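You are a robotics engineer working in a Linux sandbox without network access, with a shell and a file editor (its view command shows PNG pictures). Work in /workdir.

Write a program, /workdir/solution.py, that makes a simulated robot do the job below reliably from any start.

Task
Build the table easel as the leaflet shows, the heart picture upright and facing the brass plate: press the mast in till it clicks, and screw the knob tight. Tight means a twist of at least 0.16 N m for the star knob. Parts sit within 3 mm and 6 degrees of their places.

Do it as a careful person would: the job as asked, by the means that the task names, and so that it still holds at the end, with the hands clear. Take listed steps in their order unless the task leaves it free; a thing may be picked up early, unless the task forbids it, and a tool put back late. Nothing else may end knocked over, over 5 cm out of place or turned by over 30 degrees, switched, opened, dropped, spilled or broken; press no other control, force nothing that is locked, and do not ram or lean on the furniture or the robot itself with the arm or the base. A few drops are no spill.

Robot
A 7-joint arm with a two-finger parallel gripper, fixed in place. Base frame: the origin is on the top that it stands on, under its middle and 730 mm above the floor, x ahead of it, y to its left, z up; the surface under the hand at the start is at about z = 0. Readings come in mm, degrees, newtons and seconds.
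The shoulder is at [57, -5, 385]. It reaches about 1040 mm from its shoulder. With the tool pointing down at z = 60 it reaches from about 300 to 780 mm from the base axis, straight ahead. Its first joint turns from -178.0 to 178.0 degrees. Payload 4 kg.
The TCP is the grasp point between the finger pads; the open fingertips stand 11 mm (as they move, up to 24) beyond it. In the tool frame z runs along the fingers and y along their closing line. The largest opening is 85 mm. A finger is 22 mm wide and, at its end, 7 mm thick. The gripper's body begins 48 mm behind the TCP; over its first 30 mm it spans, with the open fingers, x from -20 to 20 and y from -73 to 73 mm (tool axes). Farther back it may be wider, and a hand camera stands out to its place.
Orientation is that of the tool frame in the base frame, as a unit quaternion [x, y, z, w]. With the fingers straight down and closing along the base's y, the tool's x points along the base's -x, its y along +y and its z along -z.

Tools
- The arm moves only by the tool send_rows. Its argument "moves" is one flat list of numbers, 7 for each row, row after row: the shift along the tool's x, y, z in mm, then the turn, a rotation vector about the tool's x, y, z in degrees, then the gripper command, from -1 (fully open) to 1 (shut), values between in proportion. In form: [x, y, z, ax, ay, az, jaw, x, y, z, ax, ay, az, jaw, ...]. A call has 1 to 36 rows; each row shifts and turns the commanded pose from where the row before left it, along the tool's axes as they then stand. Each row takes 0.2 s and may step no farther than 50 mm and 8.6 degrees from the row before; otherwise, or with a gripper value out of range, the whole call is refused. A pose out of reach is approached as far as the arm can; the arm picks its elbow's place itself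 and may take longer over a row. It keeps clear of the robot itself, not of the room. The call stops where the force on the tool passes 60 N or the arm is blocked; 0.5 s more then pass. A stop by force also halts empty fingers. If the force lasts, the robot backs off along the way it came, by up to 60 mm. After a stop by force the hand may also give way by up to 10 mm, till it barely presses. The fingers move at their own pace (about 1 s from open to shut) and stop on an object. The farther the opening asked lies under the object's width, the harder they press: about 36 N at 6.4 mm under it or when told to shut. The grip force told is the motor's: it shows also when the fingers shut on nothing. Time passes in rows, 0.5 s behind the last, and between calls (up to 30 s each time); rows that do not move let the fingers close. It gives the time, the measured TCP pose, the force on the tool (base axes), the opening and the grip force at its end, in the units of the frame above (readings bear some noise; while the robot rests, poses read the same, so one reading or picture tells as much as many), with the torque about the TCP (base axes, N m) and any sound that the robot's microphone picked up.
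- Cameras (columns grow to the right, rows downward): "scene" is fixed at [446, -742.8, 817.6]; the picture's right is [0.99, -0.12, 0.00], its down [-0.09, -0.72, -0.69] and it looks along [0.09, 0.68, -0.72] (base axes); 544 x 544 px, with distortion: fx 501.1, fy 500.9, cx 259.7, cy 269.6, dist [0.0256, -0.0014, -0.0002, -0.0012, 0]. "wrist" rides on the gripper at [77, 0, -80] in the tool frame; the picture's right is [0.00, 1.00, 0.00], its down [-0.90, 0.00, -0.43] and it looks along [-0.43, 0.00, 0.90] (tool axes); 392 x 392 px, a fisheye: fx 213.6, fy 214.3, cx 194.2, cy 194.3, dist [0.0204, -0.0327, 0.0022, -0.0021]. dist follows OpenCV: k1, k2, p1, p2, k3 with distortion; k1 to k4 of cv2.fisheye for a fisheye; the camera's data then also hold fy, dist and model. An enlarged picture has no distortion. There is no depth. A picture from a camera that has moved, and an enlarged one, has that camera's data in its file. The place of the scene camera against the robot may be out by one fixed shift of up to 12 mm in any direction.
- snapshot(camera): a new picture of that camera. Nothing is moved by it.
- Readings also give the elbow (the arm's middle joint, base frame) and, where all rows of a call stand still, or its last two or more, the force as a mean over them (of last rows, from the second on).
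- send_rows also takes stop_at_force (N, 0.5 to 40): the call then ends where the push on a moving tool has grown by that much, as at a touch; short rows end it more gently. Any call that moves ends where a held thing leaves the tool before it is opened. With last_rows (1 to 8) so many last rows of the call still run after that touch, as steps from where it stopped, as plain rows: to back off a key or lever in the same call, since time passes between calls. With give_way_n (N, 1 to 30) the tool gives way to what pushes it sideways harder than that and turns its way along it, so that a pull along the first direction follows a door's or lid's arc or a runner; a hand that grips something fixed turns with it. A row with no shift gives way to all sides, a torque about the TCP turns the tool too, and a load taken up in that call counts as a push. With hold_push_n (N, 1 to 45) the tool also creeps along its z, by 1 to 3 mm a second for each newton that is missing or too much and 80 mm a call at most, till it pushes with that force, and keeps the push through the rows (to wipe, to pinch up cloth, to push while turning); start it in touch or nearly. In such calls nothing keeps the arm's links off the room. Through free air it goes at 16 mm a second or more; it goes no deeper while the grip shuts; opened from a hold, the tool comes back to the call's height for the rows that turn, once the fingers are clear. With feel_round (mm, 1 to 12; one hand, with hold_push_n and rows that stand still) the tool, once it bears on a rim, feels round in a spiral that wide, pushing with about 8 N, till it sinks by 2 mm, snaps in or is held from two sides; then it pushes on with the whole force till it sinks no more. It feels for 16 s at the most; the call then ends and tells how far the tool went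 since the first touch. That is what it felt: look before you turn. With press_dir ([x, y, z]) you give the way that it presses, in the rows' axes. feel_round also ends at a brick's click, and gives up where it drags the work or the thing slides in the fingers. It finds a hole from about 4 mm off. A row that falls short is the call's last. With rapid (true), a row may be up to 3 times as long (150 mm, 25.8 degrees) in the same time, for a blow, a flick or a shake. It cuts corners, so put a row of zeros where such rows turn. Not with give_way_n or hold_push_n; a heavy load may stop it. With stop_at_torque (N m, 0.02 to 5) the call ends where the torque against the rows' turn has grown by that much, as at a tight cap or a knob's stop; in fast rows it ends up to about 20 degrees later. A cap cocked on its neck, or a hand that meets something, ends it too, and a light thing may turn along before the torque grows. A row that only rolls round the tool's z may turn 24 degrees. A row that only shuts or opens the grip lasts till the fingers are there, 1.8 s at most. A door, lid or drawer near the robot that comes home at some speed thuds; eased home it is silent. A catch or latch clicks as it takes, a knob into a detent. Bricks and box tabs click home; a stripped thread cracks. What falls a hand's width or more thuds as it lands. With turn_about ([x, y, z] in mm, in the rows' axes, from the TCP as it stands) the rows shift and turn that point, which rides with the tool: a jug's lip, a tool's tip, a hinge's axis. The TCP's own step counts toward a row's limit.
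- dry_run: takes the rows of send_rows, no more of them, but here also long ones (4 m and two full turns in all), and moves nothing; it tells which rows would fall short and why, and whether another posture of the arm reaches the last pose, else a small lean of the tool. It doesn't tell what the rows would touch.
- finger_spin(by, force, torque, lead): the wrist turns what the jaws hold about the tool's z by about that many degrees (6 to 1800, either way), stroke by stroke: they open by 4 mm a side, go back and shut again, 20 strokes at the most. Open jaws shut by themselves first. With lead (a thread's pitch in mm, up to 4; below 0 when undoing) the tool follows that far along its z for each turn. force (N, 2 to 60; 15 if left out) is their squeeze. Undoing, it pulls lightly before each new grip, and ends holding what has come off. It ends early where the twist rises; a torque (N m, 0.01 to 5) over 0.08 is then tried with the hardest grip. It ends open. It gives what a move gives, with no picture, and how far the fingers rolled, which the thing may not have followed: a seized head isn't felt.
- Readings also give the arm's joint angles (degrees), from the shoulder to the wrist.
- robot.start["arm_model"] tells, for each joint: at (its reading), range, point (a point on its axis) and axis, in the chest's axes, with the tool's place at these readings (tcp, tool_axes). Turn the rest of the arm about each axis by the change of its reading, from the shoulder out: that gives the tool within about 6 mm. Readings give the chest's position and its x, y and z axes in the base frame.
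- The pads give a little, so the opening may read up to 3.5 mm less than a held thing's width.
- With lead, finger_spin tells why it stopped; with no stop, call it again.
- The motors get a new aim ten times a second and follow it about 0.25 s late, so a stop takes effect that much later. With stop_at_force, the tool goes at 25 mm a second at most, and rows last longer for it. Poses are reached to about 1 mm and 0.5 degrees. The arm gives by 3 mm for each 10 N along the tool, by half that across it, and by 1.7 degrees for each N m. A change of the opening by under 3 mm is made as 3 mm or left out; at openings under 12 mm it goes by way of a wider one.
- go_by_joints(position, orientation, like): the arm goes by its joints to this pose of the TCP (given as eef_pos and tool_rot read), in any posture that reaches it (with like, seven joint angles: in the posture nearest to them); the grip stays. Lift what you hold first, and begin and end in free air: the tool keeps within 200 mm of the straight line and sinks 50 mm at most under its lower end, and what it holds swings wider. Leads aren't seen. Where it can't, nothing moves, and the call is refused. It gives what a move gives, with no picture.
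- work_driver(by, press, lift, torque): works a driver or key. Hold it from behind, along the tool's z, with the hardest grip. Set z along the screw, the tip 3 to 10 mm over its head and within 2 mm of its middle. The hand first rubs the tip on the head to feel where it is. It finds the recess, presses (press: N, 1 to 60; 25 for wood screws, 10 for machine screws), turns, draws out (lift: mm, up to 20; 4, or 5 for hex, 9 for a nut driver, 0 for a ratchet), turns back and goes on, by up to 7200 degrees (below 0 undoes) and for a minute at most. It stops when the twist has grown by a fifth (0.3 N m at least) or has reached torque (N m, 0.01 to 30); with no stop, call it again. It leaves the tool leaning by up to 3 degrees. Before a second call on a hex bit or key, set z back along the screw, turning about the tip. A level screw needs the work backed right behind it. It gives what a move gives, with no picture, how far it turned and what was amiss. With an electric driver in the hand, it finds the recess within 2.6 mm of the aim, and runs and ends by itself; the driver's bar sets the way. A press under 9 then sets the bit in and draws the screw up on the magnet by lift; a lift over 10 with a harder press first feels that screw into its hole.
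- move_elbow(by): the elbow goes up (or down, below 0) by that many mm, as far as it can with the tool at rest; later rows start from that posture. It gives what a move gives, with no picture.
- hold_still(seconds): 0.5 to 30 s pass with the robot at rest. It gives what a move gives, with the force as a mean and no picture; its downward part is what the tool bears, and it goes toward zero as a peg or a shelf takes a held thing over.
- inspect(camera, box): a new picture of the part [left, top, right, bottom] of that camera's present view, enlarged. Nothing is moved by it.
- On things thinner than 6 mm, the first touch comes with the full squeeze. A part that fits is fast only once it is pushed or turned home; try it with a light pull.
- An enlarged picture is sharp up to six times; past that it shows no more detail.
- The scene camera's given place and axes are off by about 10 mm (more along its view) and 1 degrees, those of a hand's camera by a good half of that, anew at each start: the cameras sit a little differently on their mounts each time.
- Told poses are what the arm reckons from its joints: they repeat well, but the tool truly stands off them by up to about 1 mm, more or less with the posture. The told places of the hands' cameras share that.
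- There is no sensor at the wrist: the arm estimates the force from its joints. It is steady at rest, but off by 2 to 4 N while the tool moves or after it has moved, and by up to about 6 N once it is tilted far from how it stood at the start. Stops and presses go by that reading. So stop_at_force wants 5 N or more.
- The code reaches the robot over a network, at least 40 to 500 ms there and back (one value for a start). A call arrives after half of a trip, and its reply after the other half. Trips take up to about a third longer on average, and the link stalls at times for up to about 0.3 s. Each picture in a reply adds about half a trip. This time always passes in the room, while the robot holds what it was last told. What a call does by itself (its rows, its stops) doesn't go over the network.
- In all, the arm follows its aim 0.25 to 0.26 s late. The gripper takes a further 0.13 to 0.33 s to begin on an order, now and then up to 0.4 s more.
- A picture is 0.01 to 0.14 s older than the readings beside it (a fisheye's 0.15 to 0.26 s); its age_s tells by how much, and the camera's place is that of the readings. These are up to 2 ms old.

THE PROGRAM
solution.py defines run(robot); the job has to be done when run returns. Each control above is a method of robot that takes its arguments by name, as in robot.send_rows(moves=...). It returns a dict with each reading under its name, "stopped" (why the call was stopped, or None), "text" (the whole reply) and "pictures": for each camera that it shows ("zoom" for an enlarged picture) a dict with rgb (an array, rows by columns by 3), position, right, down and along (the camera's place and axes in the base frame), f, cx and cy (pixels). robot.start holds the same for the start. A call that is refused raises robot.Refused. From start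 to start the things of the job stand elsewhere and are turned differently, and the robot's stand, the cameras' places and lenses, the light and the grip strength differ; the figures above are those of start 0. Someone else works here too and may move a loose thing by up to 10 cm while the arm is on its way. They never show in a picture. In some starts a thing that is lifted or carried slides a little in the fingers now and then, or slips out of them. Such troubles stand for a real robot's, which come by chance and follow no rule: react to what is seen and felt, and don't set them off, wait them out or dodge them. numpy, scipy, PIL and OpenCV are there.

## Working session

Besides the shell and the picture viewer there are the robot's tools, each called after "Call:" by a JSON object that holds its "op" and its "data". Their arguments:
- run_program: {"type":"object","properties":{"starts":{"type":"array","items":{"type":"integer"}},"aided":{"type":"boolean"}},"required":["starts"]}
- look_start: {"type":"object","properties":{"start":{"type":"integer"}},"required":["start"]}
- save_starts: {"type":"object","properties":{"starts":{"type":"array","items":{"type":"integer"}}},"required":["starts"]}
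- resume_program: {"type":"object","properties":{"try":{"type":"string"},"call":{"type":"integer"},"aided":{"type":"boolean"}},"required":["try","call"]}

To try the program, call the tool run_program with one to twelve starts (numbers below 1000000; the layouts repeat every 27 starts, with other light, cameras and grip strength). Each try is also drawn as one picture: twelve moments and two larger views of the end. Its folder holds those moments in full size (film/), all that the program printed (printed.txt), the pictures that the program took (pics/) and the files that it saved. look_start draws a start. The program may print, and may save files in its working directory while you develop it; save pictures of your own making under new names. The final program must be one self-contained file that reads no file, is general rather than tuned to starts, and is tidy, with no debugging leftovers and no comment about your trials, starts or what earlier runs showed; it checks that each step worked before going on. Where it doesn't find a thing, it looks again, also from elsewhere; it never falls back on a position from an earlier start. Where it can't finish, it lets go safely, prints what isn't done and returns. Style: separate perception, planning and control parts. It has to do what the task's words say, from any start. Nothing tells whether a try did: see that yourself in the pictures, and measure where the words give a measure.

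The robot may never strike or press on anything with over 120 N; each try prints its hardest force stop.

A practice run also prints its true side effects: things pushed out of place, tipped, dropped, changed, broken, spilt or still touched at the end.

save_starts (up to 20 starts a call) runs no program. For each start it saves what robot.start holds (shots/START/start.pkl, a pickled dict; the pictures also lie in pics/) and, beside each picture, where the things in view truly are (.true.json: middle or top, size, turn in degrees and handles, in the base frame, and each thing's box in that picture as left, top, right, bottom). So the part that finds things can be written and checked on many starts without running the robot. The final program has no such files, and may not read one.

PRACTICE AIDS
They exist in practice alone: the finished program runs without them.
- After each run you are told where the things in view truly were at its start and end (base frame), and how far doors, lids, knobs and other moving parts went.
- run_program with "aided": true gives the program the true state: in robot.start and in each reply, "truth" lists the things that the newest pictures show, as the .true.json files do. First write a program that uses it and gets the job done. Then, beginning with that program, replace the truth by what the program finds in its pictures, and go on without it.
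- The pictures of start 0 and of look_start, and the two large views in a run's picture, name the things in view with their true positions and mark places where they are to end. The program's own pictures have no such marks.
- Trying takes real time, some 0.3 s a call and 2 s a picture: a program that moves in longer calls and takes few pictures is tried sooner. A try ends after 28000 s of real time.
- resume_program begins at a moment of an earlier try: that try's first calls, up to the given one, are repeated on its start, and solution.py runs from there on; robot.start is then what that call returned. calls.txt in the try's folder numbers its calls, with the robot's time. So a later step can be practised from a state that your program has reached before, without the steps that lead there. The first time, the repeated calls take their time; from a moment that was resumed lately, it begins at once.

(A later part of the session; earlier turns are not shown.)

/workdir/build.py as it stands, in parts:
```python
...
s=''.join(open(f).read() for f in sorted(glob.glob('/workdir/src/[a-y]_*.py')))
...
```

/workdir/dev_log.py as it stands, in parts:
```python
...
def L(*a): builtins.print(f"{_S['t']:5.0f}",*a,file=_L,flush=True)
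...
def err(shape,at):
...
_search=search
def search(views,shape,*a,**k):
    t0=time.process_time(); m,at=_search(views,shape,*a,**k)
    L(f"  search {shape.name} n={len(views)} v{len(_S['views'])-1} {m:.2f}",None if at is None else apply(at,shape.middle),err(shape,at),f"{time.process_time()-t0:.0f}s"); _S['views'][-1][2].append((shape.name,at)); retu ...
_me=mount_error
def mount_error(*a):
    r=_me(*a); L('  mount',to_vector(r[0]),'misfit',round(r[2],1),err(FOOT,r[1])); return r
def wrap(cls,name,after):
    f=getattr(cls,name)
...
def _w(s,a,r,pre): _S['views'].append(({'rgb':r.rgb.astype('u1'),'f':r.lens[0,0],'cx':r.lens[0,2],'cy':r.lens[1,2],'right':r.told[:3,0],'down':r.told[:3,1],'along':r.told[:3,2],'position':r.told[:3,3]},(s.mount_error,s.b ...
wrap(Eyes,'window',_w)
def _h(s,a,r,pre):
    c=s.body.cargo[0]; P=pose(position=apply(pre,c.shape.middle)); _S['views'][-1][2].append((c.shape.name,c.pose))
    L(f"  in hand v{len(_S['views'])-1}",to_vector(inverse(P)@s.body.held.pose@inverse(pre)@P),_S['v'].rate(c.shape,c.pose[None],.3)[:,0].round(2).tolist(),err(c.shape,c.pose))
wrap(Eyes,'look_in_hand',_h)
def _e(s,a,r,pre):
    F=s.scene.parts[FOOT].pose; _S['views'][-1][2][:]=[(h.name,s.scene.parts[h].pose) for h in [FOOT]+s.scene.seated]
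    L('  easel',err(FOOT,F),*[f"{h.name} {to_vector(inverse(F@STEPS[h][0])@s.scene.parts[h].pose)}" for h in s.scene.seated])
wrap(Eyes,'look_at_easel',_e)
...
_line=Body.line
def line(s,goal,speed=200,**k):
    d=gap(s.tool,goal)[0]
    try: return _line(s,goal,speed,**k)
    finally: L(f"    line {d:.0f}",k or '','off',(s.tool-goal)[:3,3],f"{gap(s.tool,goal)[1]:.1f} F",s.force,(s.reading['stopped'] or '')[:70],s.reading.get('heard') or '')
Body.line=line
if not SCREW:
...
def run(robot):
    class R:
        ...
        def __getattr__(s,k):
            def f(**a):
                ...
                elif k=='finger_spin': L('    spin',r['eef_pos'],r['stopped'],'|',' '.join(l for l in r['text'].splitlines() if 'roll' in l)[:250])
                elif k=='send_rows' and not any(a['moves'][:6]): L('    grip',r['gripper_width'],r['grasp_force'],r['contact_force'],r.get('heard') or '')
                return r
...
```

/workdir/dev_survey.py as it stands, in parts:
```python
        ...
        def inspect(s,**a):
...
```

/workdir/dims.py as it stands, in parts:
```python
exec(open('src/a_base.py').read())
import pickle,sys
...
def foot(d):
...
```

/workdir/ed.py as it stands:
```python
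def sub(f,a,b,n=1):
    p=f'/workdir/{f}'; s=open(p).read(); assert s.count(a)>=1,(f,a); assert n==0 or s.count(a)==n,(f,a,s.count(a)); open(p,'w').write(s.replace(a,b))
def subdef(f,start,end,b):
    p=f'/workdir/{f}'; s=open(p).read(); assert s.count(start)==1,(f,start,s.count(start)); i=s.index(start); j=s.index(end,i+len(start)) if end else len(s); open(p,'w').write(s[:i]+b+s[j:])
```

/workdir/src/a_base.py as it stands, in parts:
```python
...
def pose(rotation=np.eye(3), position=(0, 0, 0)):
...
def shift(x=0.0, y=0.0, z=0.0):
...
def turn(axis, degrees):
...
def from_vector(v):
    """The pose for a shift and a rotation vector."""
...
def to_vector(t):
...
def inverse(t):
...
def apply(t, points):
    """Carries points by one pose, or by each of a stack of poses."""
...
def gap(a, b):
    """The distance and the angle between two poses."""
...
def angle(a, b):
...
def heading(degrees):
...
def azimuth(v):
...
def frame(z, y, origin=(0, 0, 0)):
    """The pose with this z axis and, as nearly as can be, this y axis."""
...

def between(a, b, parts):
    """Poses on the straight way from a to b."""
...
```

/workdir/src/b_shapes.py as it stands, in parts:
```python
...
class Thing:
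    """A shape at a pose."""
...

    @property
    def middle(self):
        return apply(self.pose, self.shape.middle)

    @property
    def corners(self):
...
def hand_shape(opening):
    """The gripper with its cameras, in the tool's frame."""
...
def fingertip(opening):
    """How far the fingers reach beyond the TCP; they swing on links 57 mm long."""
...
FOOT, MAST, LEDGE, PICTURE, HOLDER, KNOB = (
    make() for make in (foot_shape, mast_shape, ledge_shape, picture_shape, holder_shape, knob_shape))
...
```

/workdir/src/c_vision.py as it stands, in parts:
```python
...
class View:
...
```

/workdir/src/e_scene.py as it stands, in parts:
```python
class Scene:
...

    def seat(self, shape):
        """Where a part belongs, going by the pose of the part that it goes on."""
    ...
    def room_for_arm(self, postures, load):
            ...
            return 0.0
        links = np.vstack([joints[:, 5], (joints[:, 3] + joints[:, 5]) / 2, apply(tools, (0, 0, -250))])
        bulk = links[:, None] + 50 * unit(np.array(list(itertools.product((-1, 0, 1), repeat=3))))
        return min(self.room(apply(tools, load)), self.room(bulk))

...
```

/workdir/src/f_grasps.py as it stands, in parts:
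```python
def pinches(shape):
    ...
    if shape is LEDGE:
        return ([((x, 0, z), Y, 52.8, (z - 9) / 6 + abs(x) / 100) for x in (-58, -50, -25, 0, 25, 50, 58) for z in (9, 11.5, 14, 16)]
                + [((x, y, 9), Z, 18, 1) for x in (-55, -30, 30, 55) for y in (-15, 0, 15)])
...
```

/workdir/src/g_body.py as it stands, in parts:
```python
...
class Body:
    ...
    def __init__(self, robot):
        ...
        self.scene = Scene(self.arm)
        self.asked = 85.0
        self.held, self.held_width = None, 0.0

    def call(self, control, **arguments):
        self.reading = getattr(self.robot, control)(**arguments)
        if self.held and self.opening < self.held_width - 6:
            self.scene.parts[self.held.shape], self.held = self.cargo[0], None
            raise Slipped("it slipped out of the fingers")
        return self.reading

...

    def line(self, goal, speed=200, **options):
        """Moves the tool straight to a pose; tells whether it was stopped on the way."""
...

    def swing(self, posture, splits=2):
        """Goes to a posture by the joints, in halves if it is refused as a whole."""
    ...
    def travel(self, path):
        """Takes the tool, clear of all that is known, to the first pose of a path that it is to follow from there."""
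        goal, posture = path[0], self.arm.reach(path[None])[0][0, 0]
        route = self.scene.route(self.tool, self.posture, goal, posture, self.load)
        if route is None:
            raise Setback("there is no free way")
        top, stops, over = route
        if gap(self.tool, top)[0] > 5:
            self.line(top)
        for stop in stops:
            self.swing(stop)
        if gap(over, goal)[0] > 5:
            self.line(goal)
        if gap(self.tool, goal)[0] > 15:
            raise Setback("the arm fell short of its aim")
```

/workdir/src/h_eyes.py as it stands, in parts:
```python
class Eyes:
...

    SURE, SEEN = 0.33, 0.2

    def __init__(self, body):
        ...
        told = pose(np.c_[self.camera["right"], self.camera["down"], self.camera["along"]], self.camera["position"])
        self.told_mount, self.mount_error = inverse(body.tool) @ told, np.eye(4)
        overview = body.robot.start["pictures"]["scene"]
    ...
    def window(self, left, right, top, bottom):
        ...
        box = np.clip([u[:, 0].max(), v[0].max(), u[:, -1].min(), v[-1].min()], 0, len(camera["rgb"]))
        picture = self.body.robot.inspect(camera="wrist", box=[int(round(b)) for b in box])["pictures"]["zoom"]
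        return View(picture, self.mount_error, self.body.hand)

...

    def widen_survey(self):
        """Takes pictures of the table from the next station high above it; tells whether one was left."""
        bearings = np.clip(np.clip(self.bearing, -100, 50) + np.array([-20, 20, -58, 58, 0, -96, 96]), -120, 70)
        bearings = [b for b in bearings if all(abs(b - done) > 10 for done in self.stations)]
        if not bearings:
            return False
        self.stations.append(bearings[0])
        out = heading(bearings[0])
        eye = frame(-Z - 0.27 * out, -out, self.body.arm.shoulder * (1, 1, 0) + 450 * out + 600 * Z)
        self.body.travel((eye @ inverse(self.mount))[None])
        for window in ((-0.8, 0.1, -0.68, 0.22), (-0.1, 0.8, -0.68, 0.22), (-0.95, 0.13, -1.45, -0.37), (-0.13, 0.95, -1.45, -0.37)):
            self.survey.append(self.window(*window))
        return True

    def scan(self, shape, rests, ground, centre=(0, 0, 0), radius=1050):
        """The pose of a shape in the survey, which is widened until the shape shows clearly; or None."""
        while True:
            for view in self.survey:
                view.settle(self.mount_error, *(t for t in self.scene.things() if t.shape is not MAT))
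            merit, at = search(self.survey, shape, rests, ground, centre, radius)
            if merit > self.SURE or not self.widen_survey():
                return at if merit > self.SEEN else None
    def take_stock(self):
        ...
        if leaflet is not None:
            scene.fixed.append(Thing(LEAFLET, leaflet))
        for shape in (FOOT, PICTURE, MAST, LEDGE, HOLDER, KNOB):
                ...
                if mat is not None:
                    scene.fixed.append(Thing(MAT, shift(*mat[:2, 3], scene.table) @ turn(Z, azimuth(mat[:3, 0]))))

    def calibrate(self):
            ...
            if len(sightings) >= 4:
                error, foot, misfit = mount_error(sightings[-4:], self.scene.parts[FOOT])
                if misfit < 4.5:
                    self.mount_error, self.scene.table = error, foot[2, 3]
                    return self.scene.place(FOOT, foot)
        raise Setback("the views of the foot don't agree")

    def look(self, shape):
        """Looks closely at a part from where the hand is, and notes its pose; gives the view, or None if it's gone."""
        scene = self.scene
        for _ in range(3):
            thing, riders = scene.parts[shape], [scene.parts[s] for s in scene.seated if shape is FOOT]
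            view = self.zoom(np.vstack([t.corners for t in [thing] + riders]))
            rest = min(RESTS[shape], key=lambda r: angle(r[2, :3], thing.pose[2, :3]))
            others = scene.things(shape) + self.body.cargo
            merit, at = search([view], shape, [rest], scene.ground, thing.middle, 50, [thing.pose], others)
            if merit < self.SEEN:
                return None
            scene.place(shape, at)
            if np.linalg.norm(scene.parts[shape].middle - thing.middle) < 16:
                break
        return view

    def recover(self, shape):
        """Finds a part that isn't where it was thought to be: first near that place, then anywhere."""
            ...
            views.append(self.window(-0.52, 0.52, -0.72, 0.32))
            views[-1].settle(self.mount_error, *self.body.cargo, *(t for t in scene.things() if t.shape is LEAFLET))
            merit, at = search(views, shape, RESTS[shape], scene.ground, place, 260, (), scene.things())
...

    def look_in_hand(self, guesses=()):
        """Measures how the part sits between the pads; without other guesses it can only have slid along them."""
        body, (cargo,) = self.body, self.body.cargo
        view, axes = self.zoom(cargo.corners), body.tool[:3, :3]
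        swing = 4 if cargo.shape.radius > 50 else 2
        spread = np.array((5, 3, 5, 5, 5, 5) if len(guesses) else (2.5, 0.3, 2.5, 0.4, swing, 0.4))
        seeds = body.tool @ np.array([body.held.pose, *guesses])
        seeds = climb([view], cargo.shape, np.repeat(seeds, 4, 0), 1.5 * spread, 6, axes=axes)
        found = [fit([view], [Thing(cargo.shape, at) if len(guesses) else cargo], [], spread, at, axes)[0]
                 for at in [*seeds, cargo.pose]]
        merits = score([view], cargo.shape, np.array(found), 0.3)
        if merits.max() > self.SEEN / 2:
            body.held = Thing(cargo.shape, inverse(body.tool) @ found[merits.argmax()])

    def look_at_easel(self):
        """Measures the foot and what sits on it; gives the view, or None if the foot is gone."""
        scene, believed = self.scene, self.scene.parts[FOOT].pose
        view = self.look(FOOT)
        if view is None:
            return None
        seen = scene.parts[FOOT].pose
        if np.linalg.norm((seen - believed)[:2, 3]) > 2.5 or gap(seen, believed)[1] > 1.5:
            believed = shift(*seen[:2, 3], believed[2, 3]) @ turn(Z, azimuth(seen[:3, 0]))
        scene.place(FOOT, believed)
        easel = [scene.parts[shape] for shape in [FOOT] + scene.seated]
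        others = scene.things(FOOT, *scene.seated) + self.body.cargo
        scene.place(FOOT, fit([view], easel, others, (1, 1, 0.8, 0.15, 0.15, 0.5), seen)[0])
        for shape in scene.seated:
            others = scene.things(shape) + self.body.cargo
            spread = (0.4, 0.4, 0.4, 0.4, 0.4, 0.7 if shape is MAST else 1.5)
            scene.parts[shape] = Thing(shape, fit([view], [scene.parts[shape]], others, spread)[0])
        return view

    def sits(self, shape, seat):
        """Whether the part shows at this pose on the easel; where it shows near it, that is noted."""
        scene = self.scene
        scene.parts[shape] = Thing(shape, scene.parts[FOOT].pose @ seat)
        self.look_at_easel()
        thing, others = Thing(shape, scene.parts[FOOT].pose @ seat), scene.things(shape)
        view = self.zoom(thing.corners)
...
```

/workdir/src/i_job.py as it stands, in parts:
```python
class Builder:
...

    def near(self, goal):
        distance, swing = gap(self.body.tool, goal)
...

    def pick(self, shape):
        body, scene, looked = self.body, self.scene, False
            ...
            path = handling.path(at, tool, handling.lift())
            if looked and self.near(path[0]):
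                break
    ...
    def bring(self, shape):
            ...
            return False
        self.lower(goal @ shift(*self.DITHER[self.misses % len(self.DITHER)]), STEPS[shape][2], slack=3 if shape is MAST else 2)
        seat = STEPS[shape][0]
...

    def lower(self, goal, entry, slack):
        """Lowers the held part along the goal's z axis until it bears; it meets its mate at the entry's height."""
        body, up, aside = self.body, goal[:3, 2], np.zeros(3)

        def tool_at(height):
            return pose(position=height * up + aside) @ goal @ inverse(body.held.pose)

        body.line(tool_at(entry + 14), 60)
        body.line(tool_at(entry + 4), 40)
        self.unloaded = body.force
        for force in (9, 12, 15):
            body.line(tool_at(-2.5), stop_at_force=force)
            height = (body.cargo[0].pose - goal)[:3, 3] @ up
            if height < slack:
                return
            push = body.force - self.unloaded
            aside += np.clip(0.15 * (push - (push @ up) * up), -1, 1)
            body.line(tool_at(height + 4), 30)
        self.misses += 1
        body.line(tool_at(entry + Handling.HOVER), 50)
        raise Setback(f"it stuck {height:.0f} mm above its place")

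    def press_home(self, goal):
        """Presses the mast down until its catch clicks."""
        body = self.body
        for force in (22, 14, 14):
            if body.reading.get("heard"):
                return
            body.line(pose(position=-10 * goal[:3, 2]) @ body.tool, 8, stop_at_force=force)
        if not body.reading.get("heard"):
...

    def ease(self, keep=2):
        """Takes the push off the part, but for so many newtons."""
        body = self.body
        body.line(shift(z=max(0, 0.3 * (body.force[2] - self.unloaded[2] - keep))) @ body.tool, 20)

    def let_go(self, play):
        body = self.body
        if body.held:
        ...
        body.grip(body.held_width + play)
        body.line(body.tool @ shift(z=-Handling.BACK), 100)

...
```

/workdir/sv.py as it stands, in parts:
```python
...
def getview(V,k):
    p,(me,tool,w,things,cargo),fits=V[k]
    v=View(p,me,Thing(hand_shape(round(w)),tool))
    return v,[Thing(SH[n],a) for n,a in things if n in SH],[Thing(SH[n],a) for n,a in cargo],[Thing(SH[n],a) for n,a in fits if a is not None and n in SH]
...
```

```bash
cd /workdir && cat > e1.py <<'EOF'
from ed import *
B,C,E,F,G,H,I='src/b_shapes.py','src/c_vision.py','src/e_scene.py','src/f_grasps.py','src/g_body.py','src/h_eyes.py','src/i_job.py'
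# ---- body
sub(G,'''        self.asked = 85.0
''','''        self.aim, self.asked, self.settled = self.tool, 85.0, False
''')
sub(G,'''        self.reading = getattr(self.robot, control)(**arguments)
''','''        self.reading = getattr(self.robot, control)(**arguments)
        self.settled = control == "hold_still"
        if control != "send_rows" or self.reading["stopped"]:
            self.aim = self.tool
''')
subdef(G,"    def line(self","    def swing(",'''    def settle(self):
        if not self.settled:
            self.call("hold_still", seconds=0.5)

    def line(self, goal, speed=200, **options):
        """Moves the tool straight to a pose; tells whether it was stopped on the way."""
        distance, swing = gap(self.aim, goal)
        count = int(np.clip(np.ceil(max(distance / (0.2 * speed), swing / 7)), 1, 36))
        path, self.aim = between(self.aim, goal, np.linspace(0, 1, count + 1)), goal
        return bool(self.rows(to_vector(inverse(path[:-1]) @ path[1:]), **options)["stopped"])

    def near(self, goal):
        distance, swing = gap(self.tool, goal)
        return distance < 22 and swing < 12

''')
sub(G,'''        goal, posture = path[0], self.arm.reach(path[None])[0][0, 0]
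''','''        goal, posture = path[0], self.arm.reach(path[None])[0][0, 0]
        if self.near(goal):
            self.line(goal, 60)
            return
''')
sub(G,'''        if gap(self.tool, top)[0] > 5:
            self.line(top)
        for stop in stops:
            self.swing(stop)
        if gap(over, goal)[0] > 5:
            self.line(goal)
        if gap(self.tool, goal)[0] > 15:
            raise Setback("the arm fell short of its aim")
''','''        if gap(self.tool, top)[0] > 5:
            self.line(top)
        for stop in stops:
            self.swing(stop)
        if gap(over, goal)[0] > 5:
            self.line(goal)
        if gap(self.tool, goal)[0] > 15:
            raise Setback("the arm fell short of its aim")
''')
sub(E,"links = np.vstack([joints[:, 5], (joints[:, 3]","links = np.vstack([joints[:, 3], joints[:, 5], (joints[:, 3]")
sub(E,"min(self.room(apply(tools, load)), self.room(bulk))","min(self.room(apply(tools, load)), self.room(bulk))")
sub(E,'''    def seat(self, shape):''','''    def easel(self):
        """The foot and all that sits on it, as one thing."""
        return Thing(easel_shape(*self.seated), self.parts[FOOT].pose)

    def seat(self, shape):''')
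# ---- eyes
sub(H,"self.told_mount, self.mount_error = inverse(body.tool) @ told, np.eye(4)","self.told_mount = self.mount = inverse(body.tool) @ told")
sub(H,'''    @property
    def mount(self):
        return self.told_mount @ self.mount_error

''','')
sub(H,'''        picture = self.body.robot.inspect(''','''        self.body.settle()
        picture = self.body.robot.inspect(''')
sub(H,"View(picture, self.mount_error, self.body.hand)","View(picture, self.body.hand, self.mount)")
subdef(H,"    def widen_survey(self):","    def scan(",'''    def widen_survey(self):
        """Takes pictures of the table from the next station high above it; tells whether one was left."""
        body = self.body
        wall_known = any(thing.shape is WALL for thing in self.scene.fixed)
        offsets = np.array([-20, 20, 0, -55, 55] if wall_known else [-20, 20, 0])
        for bearing in np.clip(np.clip(self.bearing, -100, 50) + offsets, -120, 70):
            out = heading(bearing)
            tool = frame(-Z - 0.27 * out, -out, body.arm.shoulder * (1, 1, 0) + 450 * out + 600 * Z) @ inverse(self.mount)
            if all(abs(bearing - done) > 10 for done in self.stations) and self.scene.room(apply(tool, body.load)) > 45:
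                self.stations.append(bearing)
                body.travel(tool[None])
                self.survey += [self.window(*tile) for tile in self.TILES]
                return True
        return False

''')
sub(H,"    SURE, SEEN = 0.33, 0.2\n","""    SURE, SEEN = 0.33, 0.18
    TILES = ((-0.8, 0.1, -0.68, 0.22), (-0.1, 0.8, -0.68, 0.22), (-0.95, 0.13, -1.45, -0.37), (-0.13, 0.95, -1.45, -0.37))
""")
sub(H,"view.settle(self.mount_error, *(t for t in self.scene.things() if t.shape is not MAT))","view.settle(self.mount, *(t for t in self.scene.things() if t.shape not in (MAT, WALL)))")
sub(H,"if merit > self.SURE or not self.widen_survey():","if merit > self.SURE * (0.75 if shape is FOOT else 1) or not self.widen_survey():")
sub(H,"scene.fixed.append(Thing(LEAFLET, leaflet))","scene.fixed += [Thing(LEAFLET, leaflet), Thing(WALL, leaflet @ inverse(LEAFLET_LEAN))]")
sub(H,'''error, foot, misfit = mount_error(sightings[-4:], self.scene.parts[FOOT])''','''mount, foot, misfit = true_mount(self.told_mount, sightings[-4:], self.scene.parts[FOOT])''')
sub(H,"self.mount_error, self.scene.table = error, foot[2, 3]\n                    return self.scene.place(FOOT, foot)","self.mount, self.scene.table = mount, foot[2, 3]\n                    return self.scene.place(FOOT, levelled(foot, foot[2, 3]))")
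sub(H,"views[-1].settle(self.mount_error, ","views[-1].settle(self.mount, ")
subdef(H,"    def look(self, shape):","    def recover(",'''    def look(self, shape):
        """Looks closely at a loose part from where the hand is, and notes its pose; gives the view, or None if it's gone."""
        scene = self.scene
        for _ in range(3):
            thing = scene.parts[shape]
            view = self.zoom(thing.corners)
            rest = min(RESTS[shape], key=lambda r: angle(r[2, :3], thing.pose[2, :3]))
            merit, at = search([view], shape, [rest], scene.ground, thing.middle, 50, [thing.pose], scene.things(shape))
            if merit < self.SEEN:
                return None
            scene.place(shape, at)
            if np.linalg.norm(scene.parts[shape].middle - thing.middle) < 16:
                break
        return view

''')
subdef(H,"    def look_in_hand(","    def sits(",'''    def look_in_hand(self, guesses=()):
        """Measures how the part sits between the pads; without other guesses it can only have slid along them."""
        body = self.body
        view = self.zoom(body.cargo[0].corners)
        (cargo,), shape, axes = body.cargo, body.held.shape, body.tool[:3, :3]
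        pads = body.tool @ shift(z=fingertip(body.opening) - 8)
        slides = from_vector([(x, 0, z, 0, swing, 0) for x in range(-12, 13, 3) for z in range(-9, 16, 3) for swing in range(-45, 46, 3)])
        seeds = pads @ slides @ inverse(pads) @ cargo.pose
        seeds = [*seeds[distinct(shape, seeds, score([view], shape, seeds, 2), 4, 10)], cargo.pose, *(body.tool @ at for at in guesses)]
        spread = np.array((4, 3, 4, 4, 4, 4) if len(guesses) else (1.5, 0.3, 1.5, 0.3, 1.5, 0.3))
        seeds = [cargo.pose, *climb([view], shape, np.array(seeds), spread, 2, axes=axes)]
        found = np.array([fit([view], [Thing(shape, at)], [], spread, axes=axes)[0] for at in seeds])
        moved = np.linalg.norm(apply(found, shape.corners) - cargo.corners, axis=2).mean(1)
        merits = score([view], shape, found, 0.3) - 0.02 * np.sqrt(moved) * (not len(guesses))
        if merits.max() > self.SEEN / 2:
            body.held = Thing(shape, inverse(body.tool) @ found[merits.argmax()])

    def look_at_easel(self):
        """Measures the foot and what sits on it; gives the view, or None if the easel is gone."""
        scene = self.scene
        for _ in range(3):
            easel = scene.easel()
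            view, others = self.zoom(easel.corners), scene.things(FOOT, *scene.seated) + self.body.cargo
            at = fit([view], [easel], others, (1, 1, 0.6, 0.08, 0.08, 0.3))[0]
            merit = score([view], easel.shape, at[None], 0.5, others)[0]
            rival, elsewhere = search([view], easel.shape, SIDES[:1], scene.ground, easel.middle, 50, (), others, 0.1, 0.6)
            if max(merit, rival) < 0.8 * self.SEEN:
                return None
            if rival < merit + 0.03:
                break
            at = levelled(elsewhere, scene.table)
            scene.place(FOOT, at)
        scene.place(FOOT, at)
        for shape in scene.seated:
            spread = (0.2, 0.2, 0.2, 0.1, 0.1, 0.3) if shape is MAST else (0.3, 0.3, 0.2, 0.2, 0.2, 1.2)
            scene.parts[shape] = Thing(shape, fit([view], [scene.parts[shape]], scene.things(shape) + self.body.cargo, spread)[0])
        return view

''')
sub('src/a_base.py','def between(a, b','''def levelled(t, height):
    """The pose without its tilt, and at this height."""
    return shift(*t[:2, 3], height) @ turn(Z, azimuth(t[:3, 0]))


def between(a, b''')
sub(H,"Thing(MAT, shift(*mat[:2, 3], scene.table) @ turn(Z, azimuth(mat[:3, 0])))","Thing(MAT, levelled(mat, scene.table))")
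# ---- job
subdef(I,"    def near(self","    def pick(","")
sub(I,"self.near(","body.near(",0)
subdef(I,"    def lower(self","    def press_home",'''    def lower(self, goal, entry, slack):
        """Lowers the held part along the goal's z axis until it bears; it meets its mate at the entry's height."""
        body, up = self.body, goal[:3, 2]
        aside, height, checks = np.zeros(3), entry + 4, 0

        def tool_at(level):
            return pose(position=level * up + aside) @ goal @ inverse(body.held.pose)

        body.line(tool_at(height), 40)
        self.unloaded = body.force
        while checks < 3:
            body.line(tool_at(-2.5), stop_at_force=6 + 1.5 * checks)
            off = (body.cargo[0].pose - goal)[:3, 3]
            if off @ up >= slack:
                self.eyes.look_in_hand()
                off = (body.cargo[0].pose - goal)[:3, 3]
            checks += off @ up > height - 3
            height = off @ up
            if height < slack:
                return
            push = body.force - self.unloaded
            aside = off - height * up + np.clip(0.1 * (push - (push @ up) * up), -0.5, 0.5)
            body.line(tool_at(height + 2), 20)
        self.misses += 1
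        body.line(tool_at(entry + Handling.HOVER), 25)
        raise Setback(f"it stuck {height:.0f} mm above its place")

''')
sub(I,"slack=3 if shape is MAST else 2)","slack=3.5 if shape is MAST else 2.5)")
sub(I,"pose(position=-10 * goal[:3, 2]) @ body.tool, 8","pose(position=-10 * goal[:3, 2]) @ body.aim, 8")
subdef(I,"    def ease(self","    def let_go",'''    def ease(self, keep=2):
        """Takes the push off the part, but for so many newtons."""
        body = self.body
        if body.force[2] - self.unloaded[2] > keep + 2:
            body.line(shift(z=body.tool[2, 3] - body.aim[2, 3] - 0.3 * keep) @ body.aim, 20)

''')
sub(I,"body.line(body.tool @ shift(z=-Handling.BACK), 100)","body.line(body.aim @ shift(z=-Handling.BACK), 100)")
sub(F,"(z - 9) / 6 + abs(x) / 100) for x in (-58, -50, -25, 0, 25, 50, 58)","(z - 9) / 6 + abs(x) / 25) for x in (-58, -50, -40, -30, 0, 30, 40, 50, 58)")
# ---- dev
D='dev_log.py'
subdef(D,"_me=mount_error","def wrap",'''_me=true_mount
def true_mount(*a):
    r=_me(*a); L('  mount',to_vector(inverse(a[0])@r[0]),'misfit',round(r[2],1),err(FOOT,r[1])); return r
''')
subdef(D,"def _w(","wrap(Eyes,'window'",'''def _w(s,a,r,pre): _S['views'].append(({'rgb':r.rgb.astype('u1'),'f':r.lens[0,0],'cx':r.lens[0,2],'cy':r.lens[1,2]},(s.mount,s.body.tool,s.body.opening,[(t.shape.name,t.pose) for t in s.scene.things()],[(t.shape.name,t.pose) for t in s.body.cargo],[h.name for h in s.scene.seated]),[])); _S['v']=r
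''')
sub(D,"""_S['v'].rate(c.shape,c.pose[None],.3)[:,0].round(2).tolist()""","""f"{score([_S['v']],c.shape,c.pose[None],.3)[0]:.2f}\"""")
sub(D,"""    L('  easel',err(FOOT,F),""","""    L(f"  easel v{len(_S['views'])-1} {score([_S['v']],s.scene.easel().shape,F[None],.5,s.body.cargo)[0]:.2f}",err(FOOT,F),""")
sub(D,"""    t0=time.process_time(); m,at=_search(views,shape,*a,**k)
""","""    t0=time.process_time(); m,at=_search(views,shape,*a,**k)
    if len(a)>6: return m,at
""")
sub(D,"""(s.reading['stopped'] or '')[:70]""","""'STOP' if 'as much as' in (s.reading['stopped'] or '') else s.reading['stopped'] or ''""")
sub(D,"""    try: return _line(s,goal,speed,**k)
    finally: L(""","""    try: return _line(s,goal,speed,**k)
    finally:
      if k or s.reading['stopped'] or s.reading.get('heard') or gap(s.tool,goal)[0]>1.8 or np.abs(s.force).max()>5: L(""")
sub(D,"elif k=='send_rows' and not any(a['moves'][:6]):","elif k=='send_rows' and not any(a['moves'][:6]) and (a['moves'][6]==1 or r.get('heard')):")
sub('sv.py',"p,(me,tool,w,things,cargo),fits=V[k]\n    v=View(p,me,Thing(hand_shape(round(w)),tool))","p,(me,tool,w,things,cargo,seated),fits=V[k]\n    v=View(p,Thing(hand_shape(round(w)),tool),me)")
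EOF
python3 e1.py && python3 build.py dev_noscrew.py dev_log.py && export OMP_NUM_THREADS=1 OPENBLAS_NUM_THREADS=1 && cat t3.py
```

```text
1587 lines
from lib import *
from lay import layout
import os
def scene_of(s):
    th=layout(s)
    for f in glob.glob(f'runs/01[01]_start{s}/views.pkl'): th.update(pickle.load(open(f,'rb'))[1])
    sc=Scene(Arm(pickle.load(open(f'shots/{s}/start.pkl','rb'))))
    for n,t in th.items():
        T=truepose(t)
        if n in NAMES:
            sh=NAMES[n]
            if t['tilt']: T=shift(z=9-T[2,3])@T
            sc.parts[sh]=Thing(sh,T)
            if sh in RACKS: sc.fixed.append(Thing(RACKS[sh],T))
        else: sc.fixed.append(Thing(LEAFLET if 'leaf' in n else MAT,T))
    for sh,off in ((MAST,(-70,45)),(PICTURE,(-20,80))):
        if not any(t.shape is MAT and np.linalg.norm(t.middle-sc.parts[sh].middle)<170 for t in sc.fixed): sc.fixed.append(Thing(MAT,sc.parts[sh].pose@shift(*off,-9)))
    return sc
if __name__=='__main__':
  for s in map(int,sys.argv[1:]):
    sc=scene_of(s); o=f'{s:2d} '; t0=time.time()
    for sh in STEPS:
        h=Handling(sc,sh); at=sc.parts[sh].pose
        try:
            for k in range(3):
                tool,w,op=h.grasp(at,turn(Y,180)); to,fin=h.destination(tool,w,at@tool)
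                o+=f"{sh.name.split()[-1][:3]}[{apply(tool,Z*(fingertip(w)-8)).round().astype(int).tolist()} l{angle(tool[:3,2],-Z):.0f} +{op:.0f}]".replace(', ',',')+(' ' if fin else f'>{to[:2,3].round()}'); at=to
                if fin: break
        except Setback as e: o+=f'FAIL({e}) '
        sc.seated.append(sh); sc.place(FOOT, sc.parts[FOOT].pose)
    print(o,f'{time.time()-t0:.0f}s',flush=True)
```

```bash
cd /workdir && export OMP_NUM_THREADS=1 OPENBLAS_NUM_THREADS=1 && python3 - <<'EOF'
from ed import *
sub('t3.py',"        else: sc.fixed.append(Thing(LEAFLET if 'leaf' in n else MAT,T))\n","        else: sc.fixed.append(Thing(LEAFLET if 'leaf' in n else MAT,T))\n        if 'leaf' in n: sc.fixed.append(Thing(WALL,T@inverse(LEAFLET_LEAN)))\n")
EOF
python3 t3.py 0 1 2 3 4 5 6 7 8 9 10 11 12 13 > v/a.txt & python3 t3.py 14 15 16 17 18 19 20 21 22 23 24 25 26 > v/b.txt; wait; cat v/a.txt v/b.txt
```

```text
 0 mas[[0,0,132] l0 +32] led[[-50,0,12] l15 +32] pic[[-39,0,84] l0 +32] hol[[0,0,9] l0 +32] kno[[0,0,14] l0 +32]  3s
 1 mas[[0,0,132] l0 +32] led[[-50,0,12] l15 +32] pic[[-39,0,84] l8 +32] hol[[0,0,9] l0 +32] kno[[0,0,14] l0 +32]  4s
 2 mas[[0,0,132] l0 +32] led[[40,0,14] l23 +32] pic[[-39,0,84] l0 +32] hol[[0,0,9] l0 +32] kno[[0,0,14] l0 +32]  4s
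 3 mas[[0,0,132] l15 +32] led[[-50,0,12] l15 +32] pic[[39,0,84] l0 +32] hol[[0,0,12] l8 +32] kno[[0,0,14] l0 +32]  3s
 4 mas[[0,0,132] l0 +32] led[[50,0,12] l15 +32] pic[[-39,0,84] l0 +32] hol[[-12,0,9] l0 +24] kno[[0,0,14] l30 +24]>[525. 150.]kno[[0,0,14] l0 +32]  22s
 5 mas[[0,0,132] l0 +32] led[[50,0,12] l15 +32] pic[[-46,0,84] l15 +32] hol[[0,0,9] l0 +32] kno[[0,0,14] l0 +32]  4s
 6 mas[[0,0,132] l0 +32] led[[50,0,12] l15 +32] pic[[-39,0,84] l8 +32] hol[[0,0,9] l0 +32] kno[[0,0,14] l0 +32]  3s
 7 mas[[0,0,132] l0 +32] led[[50,0,12] l15 +32] pic[[-39,0,84] l0 +32] hol[[0,0,9] l0 +32] kno[[0,0,14] l15 +24]>[ 500. -150.]kno[[0,0,14] l0 +32]  17s
 8 mas[[0,0,132] l0 +32] led[[-50,0,12] l15 +32] pic[[-46,0,84] l8 +32] hol[[0,0,12] l8 +32] kno[[0,0,14] l0 +32]  4s
 9 mas[[0,0,132] l0 +32] led[[0,0,14] l38 +24]>[575. 275.]led[[50,0,12] l15 +32] pic[[-39,0,84] l0 +32] hol[[0,0,9] l0 +32] kno[[0,0,14] l0 +32]  10s
10 mas[[0,0,132] l0 +32] led[[50,0,12] l15 +32] pic[[-39,0,84] l0 +32] hol[[-12,0,11] l15 +24] kno[[0,0,14] l0 +32]  3s
11 mas[[0,0,132] l0 +32] led[[30,0,14] l30 +32] pic[[-46,0,84] l8 +32] hol[[0,0,9] l0 +32] kno[[0,0,14] l0 +32]  2s
12 mas[[0,0,132] l0 +32] led[[-50,0,12] l15 +32] pic[[-39,0,84] l8 +32] hol[[0,0,9] l0 +32] kno[[0,0,14] l0 +32]  3s
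13 mas[[0,0,132] l0 +32] led[[50,0,12] l15 +32] pic[[-39,0,84] l22 +32]>[525. -50.]pic[[39,0,84] l0 +32] hol[[0,0,9] l0 +32] kno[[0,0,14] l0 +32]  4s
14 mas[[0,0,132] l0 +32] led[[50,0,12] l15 +24] pic[[-39,0,84] l0 +32] hol[[0,0,9] l0 +32] kno[[0,0,14] l0 +32]  5s
15 mas[[0,0,132] l8 +32] led[[-50,0,12] l15 +32] pic[[39,0,84] l0 +32] hol[[0,0,9] l0 +32] kno[[0,0,14] l15 +24]>[225. 450.]kno[[0,0,14] l0 +32]  13s
16 mas[[0,0,132] l0 +32] led[[-50,0,12] l15 +32] pic[[-39,0,84] l15 +32] hol[[0,0,9] l0 +32] kno[[0,0,14] l0 +32]  2s
17 mas[[0,0,132] l0 +32] led[[-50,0,12] l15 +32] pic[[-39,0,84] l8 +32] hol[[12,0,9] l0 +32] kno[[0,0,14] l23 +24]>[550. -25.]kno[[0,0,14] l0 +32]  12s
18 mas[[0,0,132] l0 +32] led[[50,0,12] l15 +32] pic[[-39,0,84] l0 +32] hol[[0,0,9] l0 +32] kno[[0,0,14] l0 +32]  3s
19 mas[[0,0,132] l8 +32] led[[50,0,12] l15 +32] pic[[39,0,84] l0 +32] hol[[0,0,9] l0 +32] kno[[0,0,14] l15 +24]>[350. 325.]kno[[0,0,14] l0 +32]  12s
20 mas[[0,0,132] l0 +32] led[[-50,0,12] l15 +32] pic[[-39,0,84] l0 +32] hol[[0,0,9] l0 +32] kno[[0,0,14] l0 +24]  7s
21 mas[[0,0,132] l0 +32] led[[50,0,12] l15 +32] pic[[-39,0,84] l0 +32] hol[[0,0,12] l8 +32] kno[[0,0,14] l0 +32]  5s
22 mas[[0,0,132] l0 +32] led[[-40,0,16] l45 +24]>[525.  75.]led[[-50,0,12] l15 +32] pic[[39,0,84] l0 +32] hol[[0,0,11] l15 +32] kno[[0,0,14] l0 +32]  6s
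23 mas[[0,0,132] l0 +32] led[[-50,0,12] l15 +32] pic[[-39,0,84] l0 +32] hol[[0,0,9] l0 +32] kno[[0,0,16] l0 +32]  3s
24 mas[[0,0,132] l8 +32] led[[-50,0,12] l15 +24] pic[[39,0,84] l0 +32] hol[[0,0,9] l0 +32] kno[[0,0,14] l23 +24]>[525. 125.]kno[[0,0,14] l0 +32]  13s
25 mas[[0,0,132] l0 +32] led[[-40,0,14] l22 +32] pic[[-39,0,84] l0 +32] hol[[0,0,9] l0 +32] kno[[0,0,14] l0 +32]  4s
26 mas[[0,0,132] l0 +32] led[[-58,0,12] l15 +9] pic[[-39,0,84] l8 +32] hol[[0,0,9] l0 +32] kno[[0,0,14] l0 +32]  8s
```

Call:
{"op": "run_program", "data": {"starts": [0,13,22,15], "aided": true}}

```text
start 0: the program ran to its end; ended at 26 s after 14 calls; force stops 0; side effects: none; picture: runs/015_start0/film.png
truly, at the start (base frame, mm): easel foot middle [472.0, -79.0, 26.0], turned -122.0 degrees; easel ledge middle [200.0, -223.0, 18.0], turned -166.0 degrees; heart picture middle [749.0, 106.0, 68.0], turned 40.0 degrees; top holder middle [624.0, 92.0, 18.0], turned 37.0 degrees; easel mast middle [333.0, -258.0, 95.0], turned 55.0 degrees; star knob middle [296.0, -329.0, 20.0], turned 1.0 degrees; easel leaflet middle [360.0, 219.0, 133.0], turned 45.0 degrees; picture board middle [712.0, 180.0, 15.0], turned 40.0 degrees
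truly, at the end (base frame, mm): easel foot middle [472.0, -79.0, 26.0], turned -122.0 degrees; easel ledge middle [200.0, -223.0, 18.0], turned -166.0 degrees; heart picture middle [749.0, 106.0, 68.0], turned 40.0 degrees; top holder middle [624.0, 92.0, 18.0], turned 37.0 degrees; easel mast middle [333.0, -258.0, 95.0], turned 55.0 degrees; star knob middle [296.0, -329.0, 20.0], turned 1.0 degrees; easel leaflet middle [360.0, 219.0, 133.0], turned 45.0 degrees
17s Giving up: there is no place to look from. Not fitted: mast, ledge, picture, top holder, star knob.

start 13: the program ran to its end; ended at 29 s after 17 calls; force stops 0; side effects: none; picture: runs/015_start13/film.png
truly, at the start (base frame, mm): easel foot middle [628.0, 83.0, 26.0], turned -176.0 degrees; easel ledge middle [412.0, -61.0, 18.0], turned -27.0 degrees; heart picture middle [869.0, 210.0, 68.0], turned 46.0 degrees; top holder middle [721.0, 237.0, 18.0], turned -21.0 degrees; easel mast middle [485.0, -164.0, 95.0], turned 54.0 degrees; star knob middle [370.0, -133.0, 20.0], turned -180.0 degrees; mast board middle [406.0, -145.0, 17.0], turned 54.0 degrees
truly, at the end (base frame, mm): easel foot middle [628.0, 83.0, 26.0], turned -176.0 degrees; easel ledge middle [412.0, -61.0, 18.0], turned -27.0 degrees; heart picture middle [869.0, 210.0, 68.0], turned 46.0 degrees; top holder middle [721.0, 237.0, 18.0], turned -21.0 degrees; easel mast middle [485.0, -164.0, 95.0], turned 54.0 degrees; star knob middle [370.0, -133.0, 20.0], turned -180.0 degrees; easel leaflet middle [398.0, 239.0, 133.0], turned 47.0 degrees
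28s Giving up: there is no place to look from. Not fitted: mast, ledge, picture, top holder, star knob.

start 22: the program ran to its end; ended at 109 s after 50 calls; force stops 0; side effects: none; picture: runs/015_start22/film.png
truly, at the start (base frame, mm): easel foot middle [505.0, -79.0, 26.0], turned 174.0 degrees; easel ledge middle [864.0, -291.0, 16.0], turned 54.0 degrees; heart picture middle [350.0, 179.0, 68.0], turned 105.0 degrees; top holder middle [286.0, 131.0, 18.0], turned 3.0 degrees; easel mast middle [725.0, -200.0, 95.0], turned 137.0 degrees; star knob middle [610.0, -208.0, 20.0], turned -166.0 degrees; easel leaflet middle [369.0, -313.0, 133.0], turned 135.0 degrees; mast board middle [695.0, -275.0, 17.0], turned 137.0 degrees
truly, at the end (base frame, mm): easel foot middle [505.0, -79.0, 26.0], turned 174.0 degrees; easel ledge middle [864.0, -291.0, 16.0], turned 54.0 degrees; heart picture middle [350.0, 179.0, 68.0], turned 105.0 degrees; top holder middle [286.0, 131.0, 18.0], turned 3.0 degrees; easel mast middle [503.0, -99.0, 116.0], turned 175.0 degrees; star knob middle [610.0, -208.0, 20.0], turned -166.0 degrees; easel leaflet middle [369.0, -313.0, 133.0], turned 135.0 degrees; mast board middle [695.0, -275.0, 17.0], turned 137.0 degrees
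90s The ledge: there is no way to take the ledge.
90s The ledge: there is no way to take the ledge.
90s The ledge: there is no way to take the ledge.
90s The ledge: there is no way to take the ledge.
90s The ledge: there is no way to take the ledge.
90s The ledge: there is no way to take the ledge.
90s The ledge: there is no way to take the ledge.
90s The ledge: there is no way to take the ledge.
90s Giving up: the ledge could not be fitted. Not fitted: ledge, picture, top holder, star knob.

start 15: the program ran to its end; ended at 472 s after 232 calls; force stops 5, the hardest at 82 N; side effects: none; picture: runs/015_start15/film.png
truly, at the start (base frame, mm): easel foot middle [361.0, 311.0, 26.0], turned -18.0 degrees; easel ledge middle [560.0, 260.0, 18.0], turned -47.0 degrees; heart picture middle [73.0, 476.0, 68.0], turned -179.0 degrees; top holder middle [29.0, 397.0, 18.0], turned -139.0 degrees; easel mast middle [648.0, 419.0, 95.0], turned 161.0 degrees; star knob middle [767.0, 333.0, 20.0], turned -121.0 degrees; picture board middle [54.0, 396.0, 15.0], turned -179.0 degrees
truly, at the end (base frame, mm): easel foot middle [272.0, 455.0, 26.0], turned 9.0 degrees; easel ledge middle [271.0, 466.0, 61.0], turned 9.0 degrees; heart picture middle [274.0, 457.0, 123.0], turned 9.0 degrees; top holder middle [276.0, 472.0, 183.0], turned 9.0 degrees; easel mast middle [272.0, 479.0, 120.0], turned -171.0 degrees; star knob middle [276.0, 484.0, 216.0], turned 42.0 degrees; picture board middle [48.0, 394.0, 15.0], turned -179.0 degrees
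284s The star knob: the fingers didn't shut on it.
405s The star knob: it doesn't show in its place.
439s The star knob: it stuck 6 mm above its place.
449s The star knob: the arm fell short of its aim.
456s The star knob: the arm fell short of its aim.
463s The star knob: the arm fell short of its aim.
471s The star knob: it slipped out of the fingers.
471s Giving up: the star knob could not be fitted. Not fitted: star knob.
```

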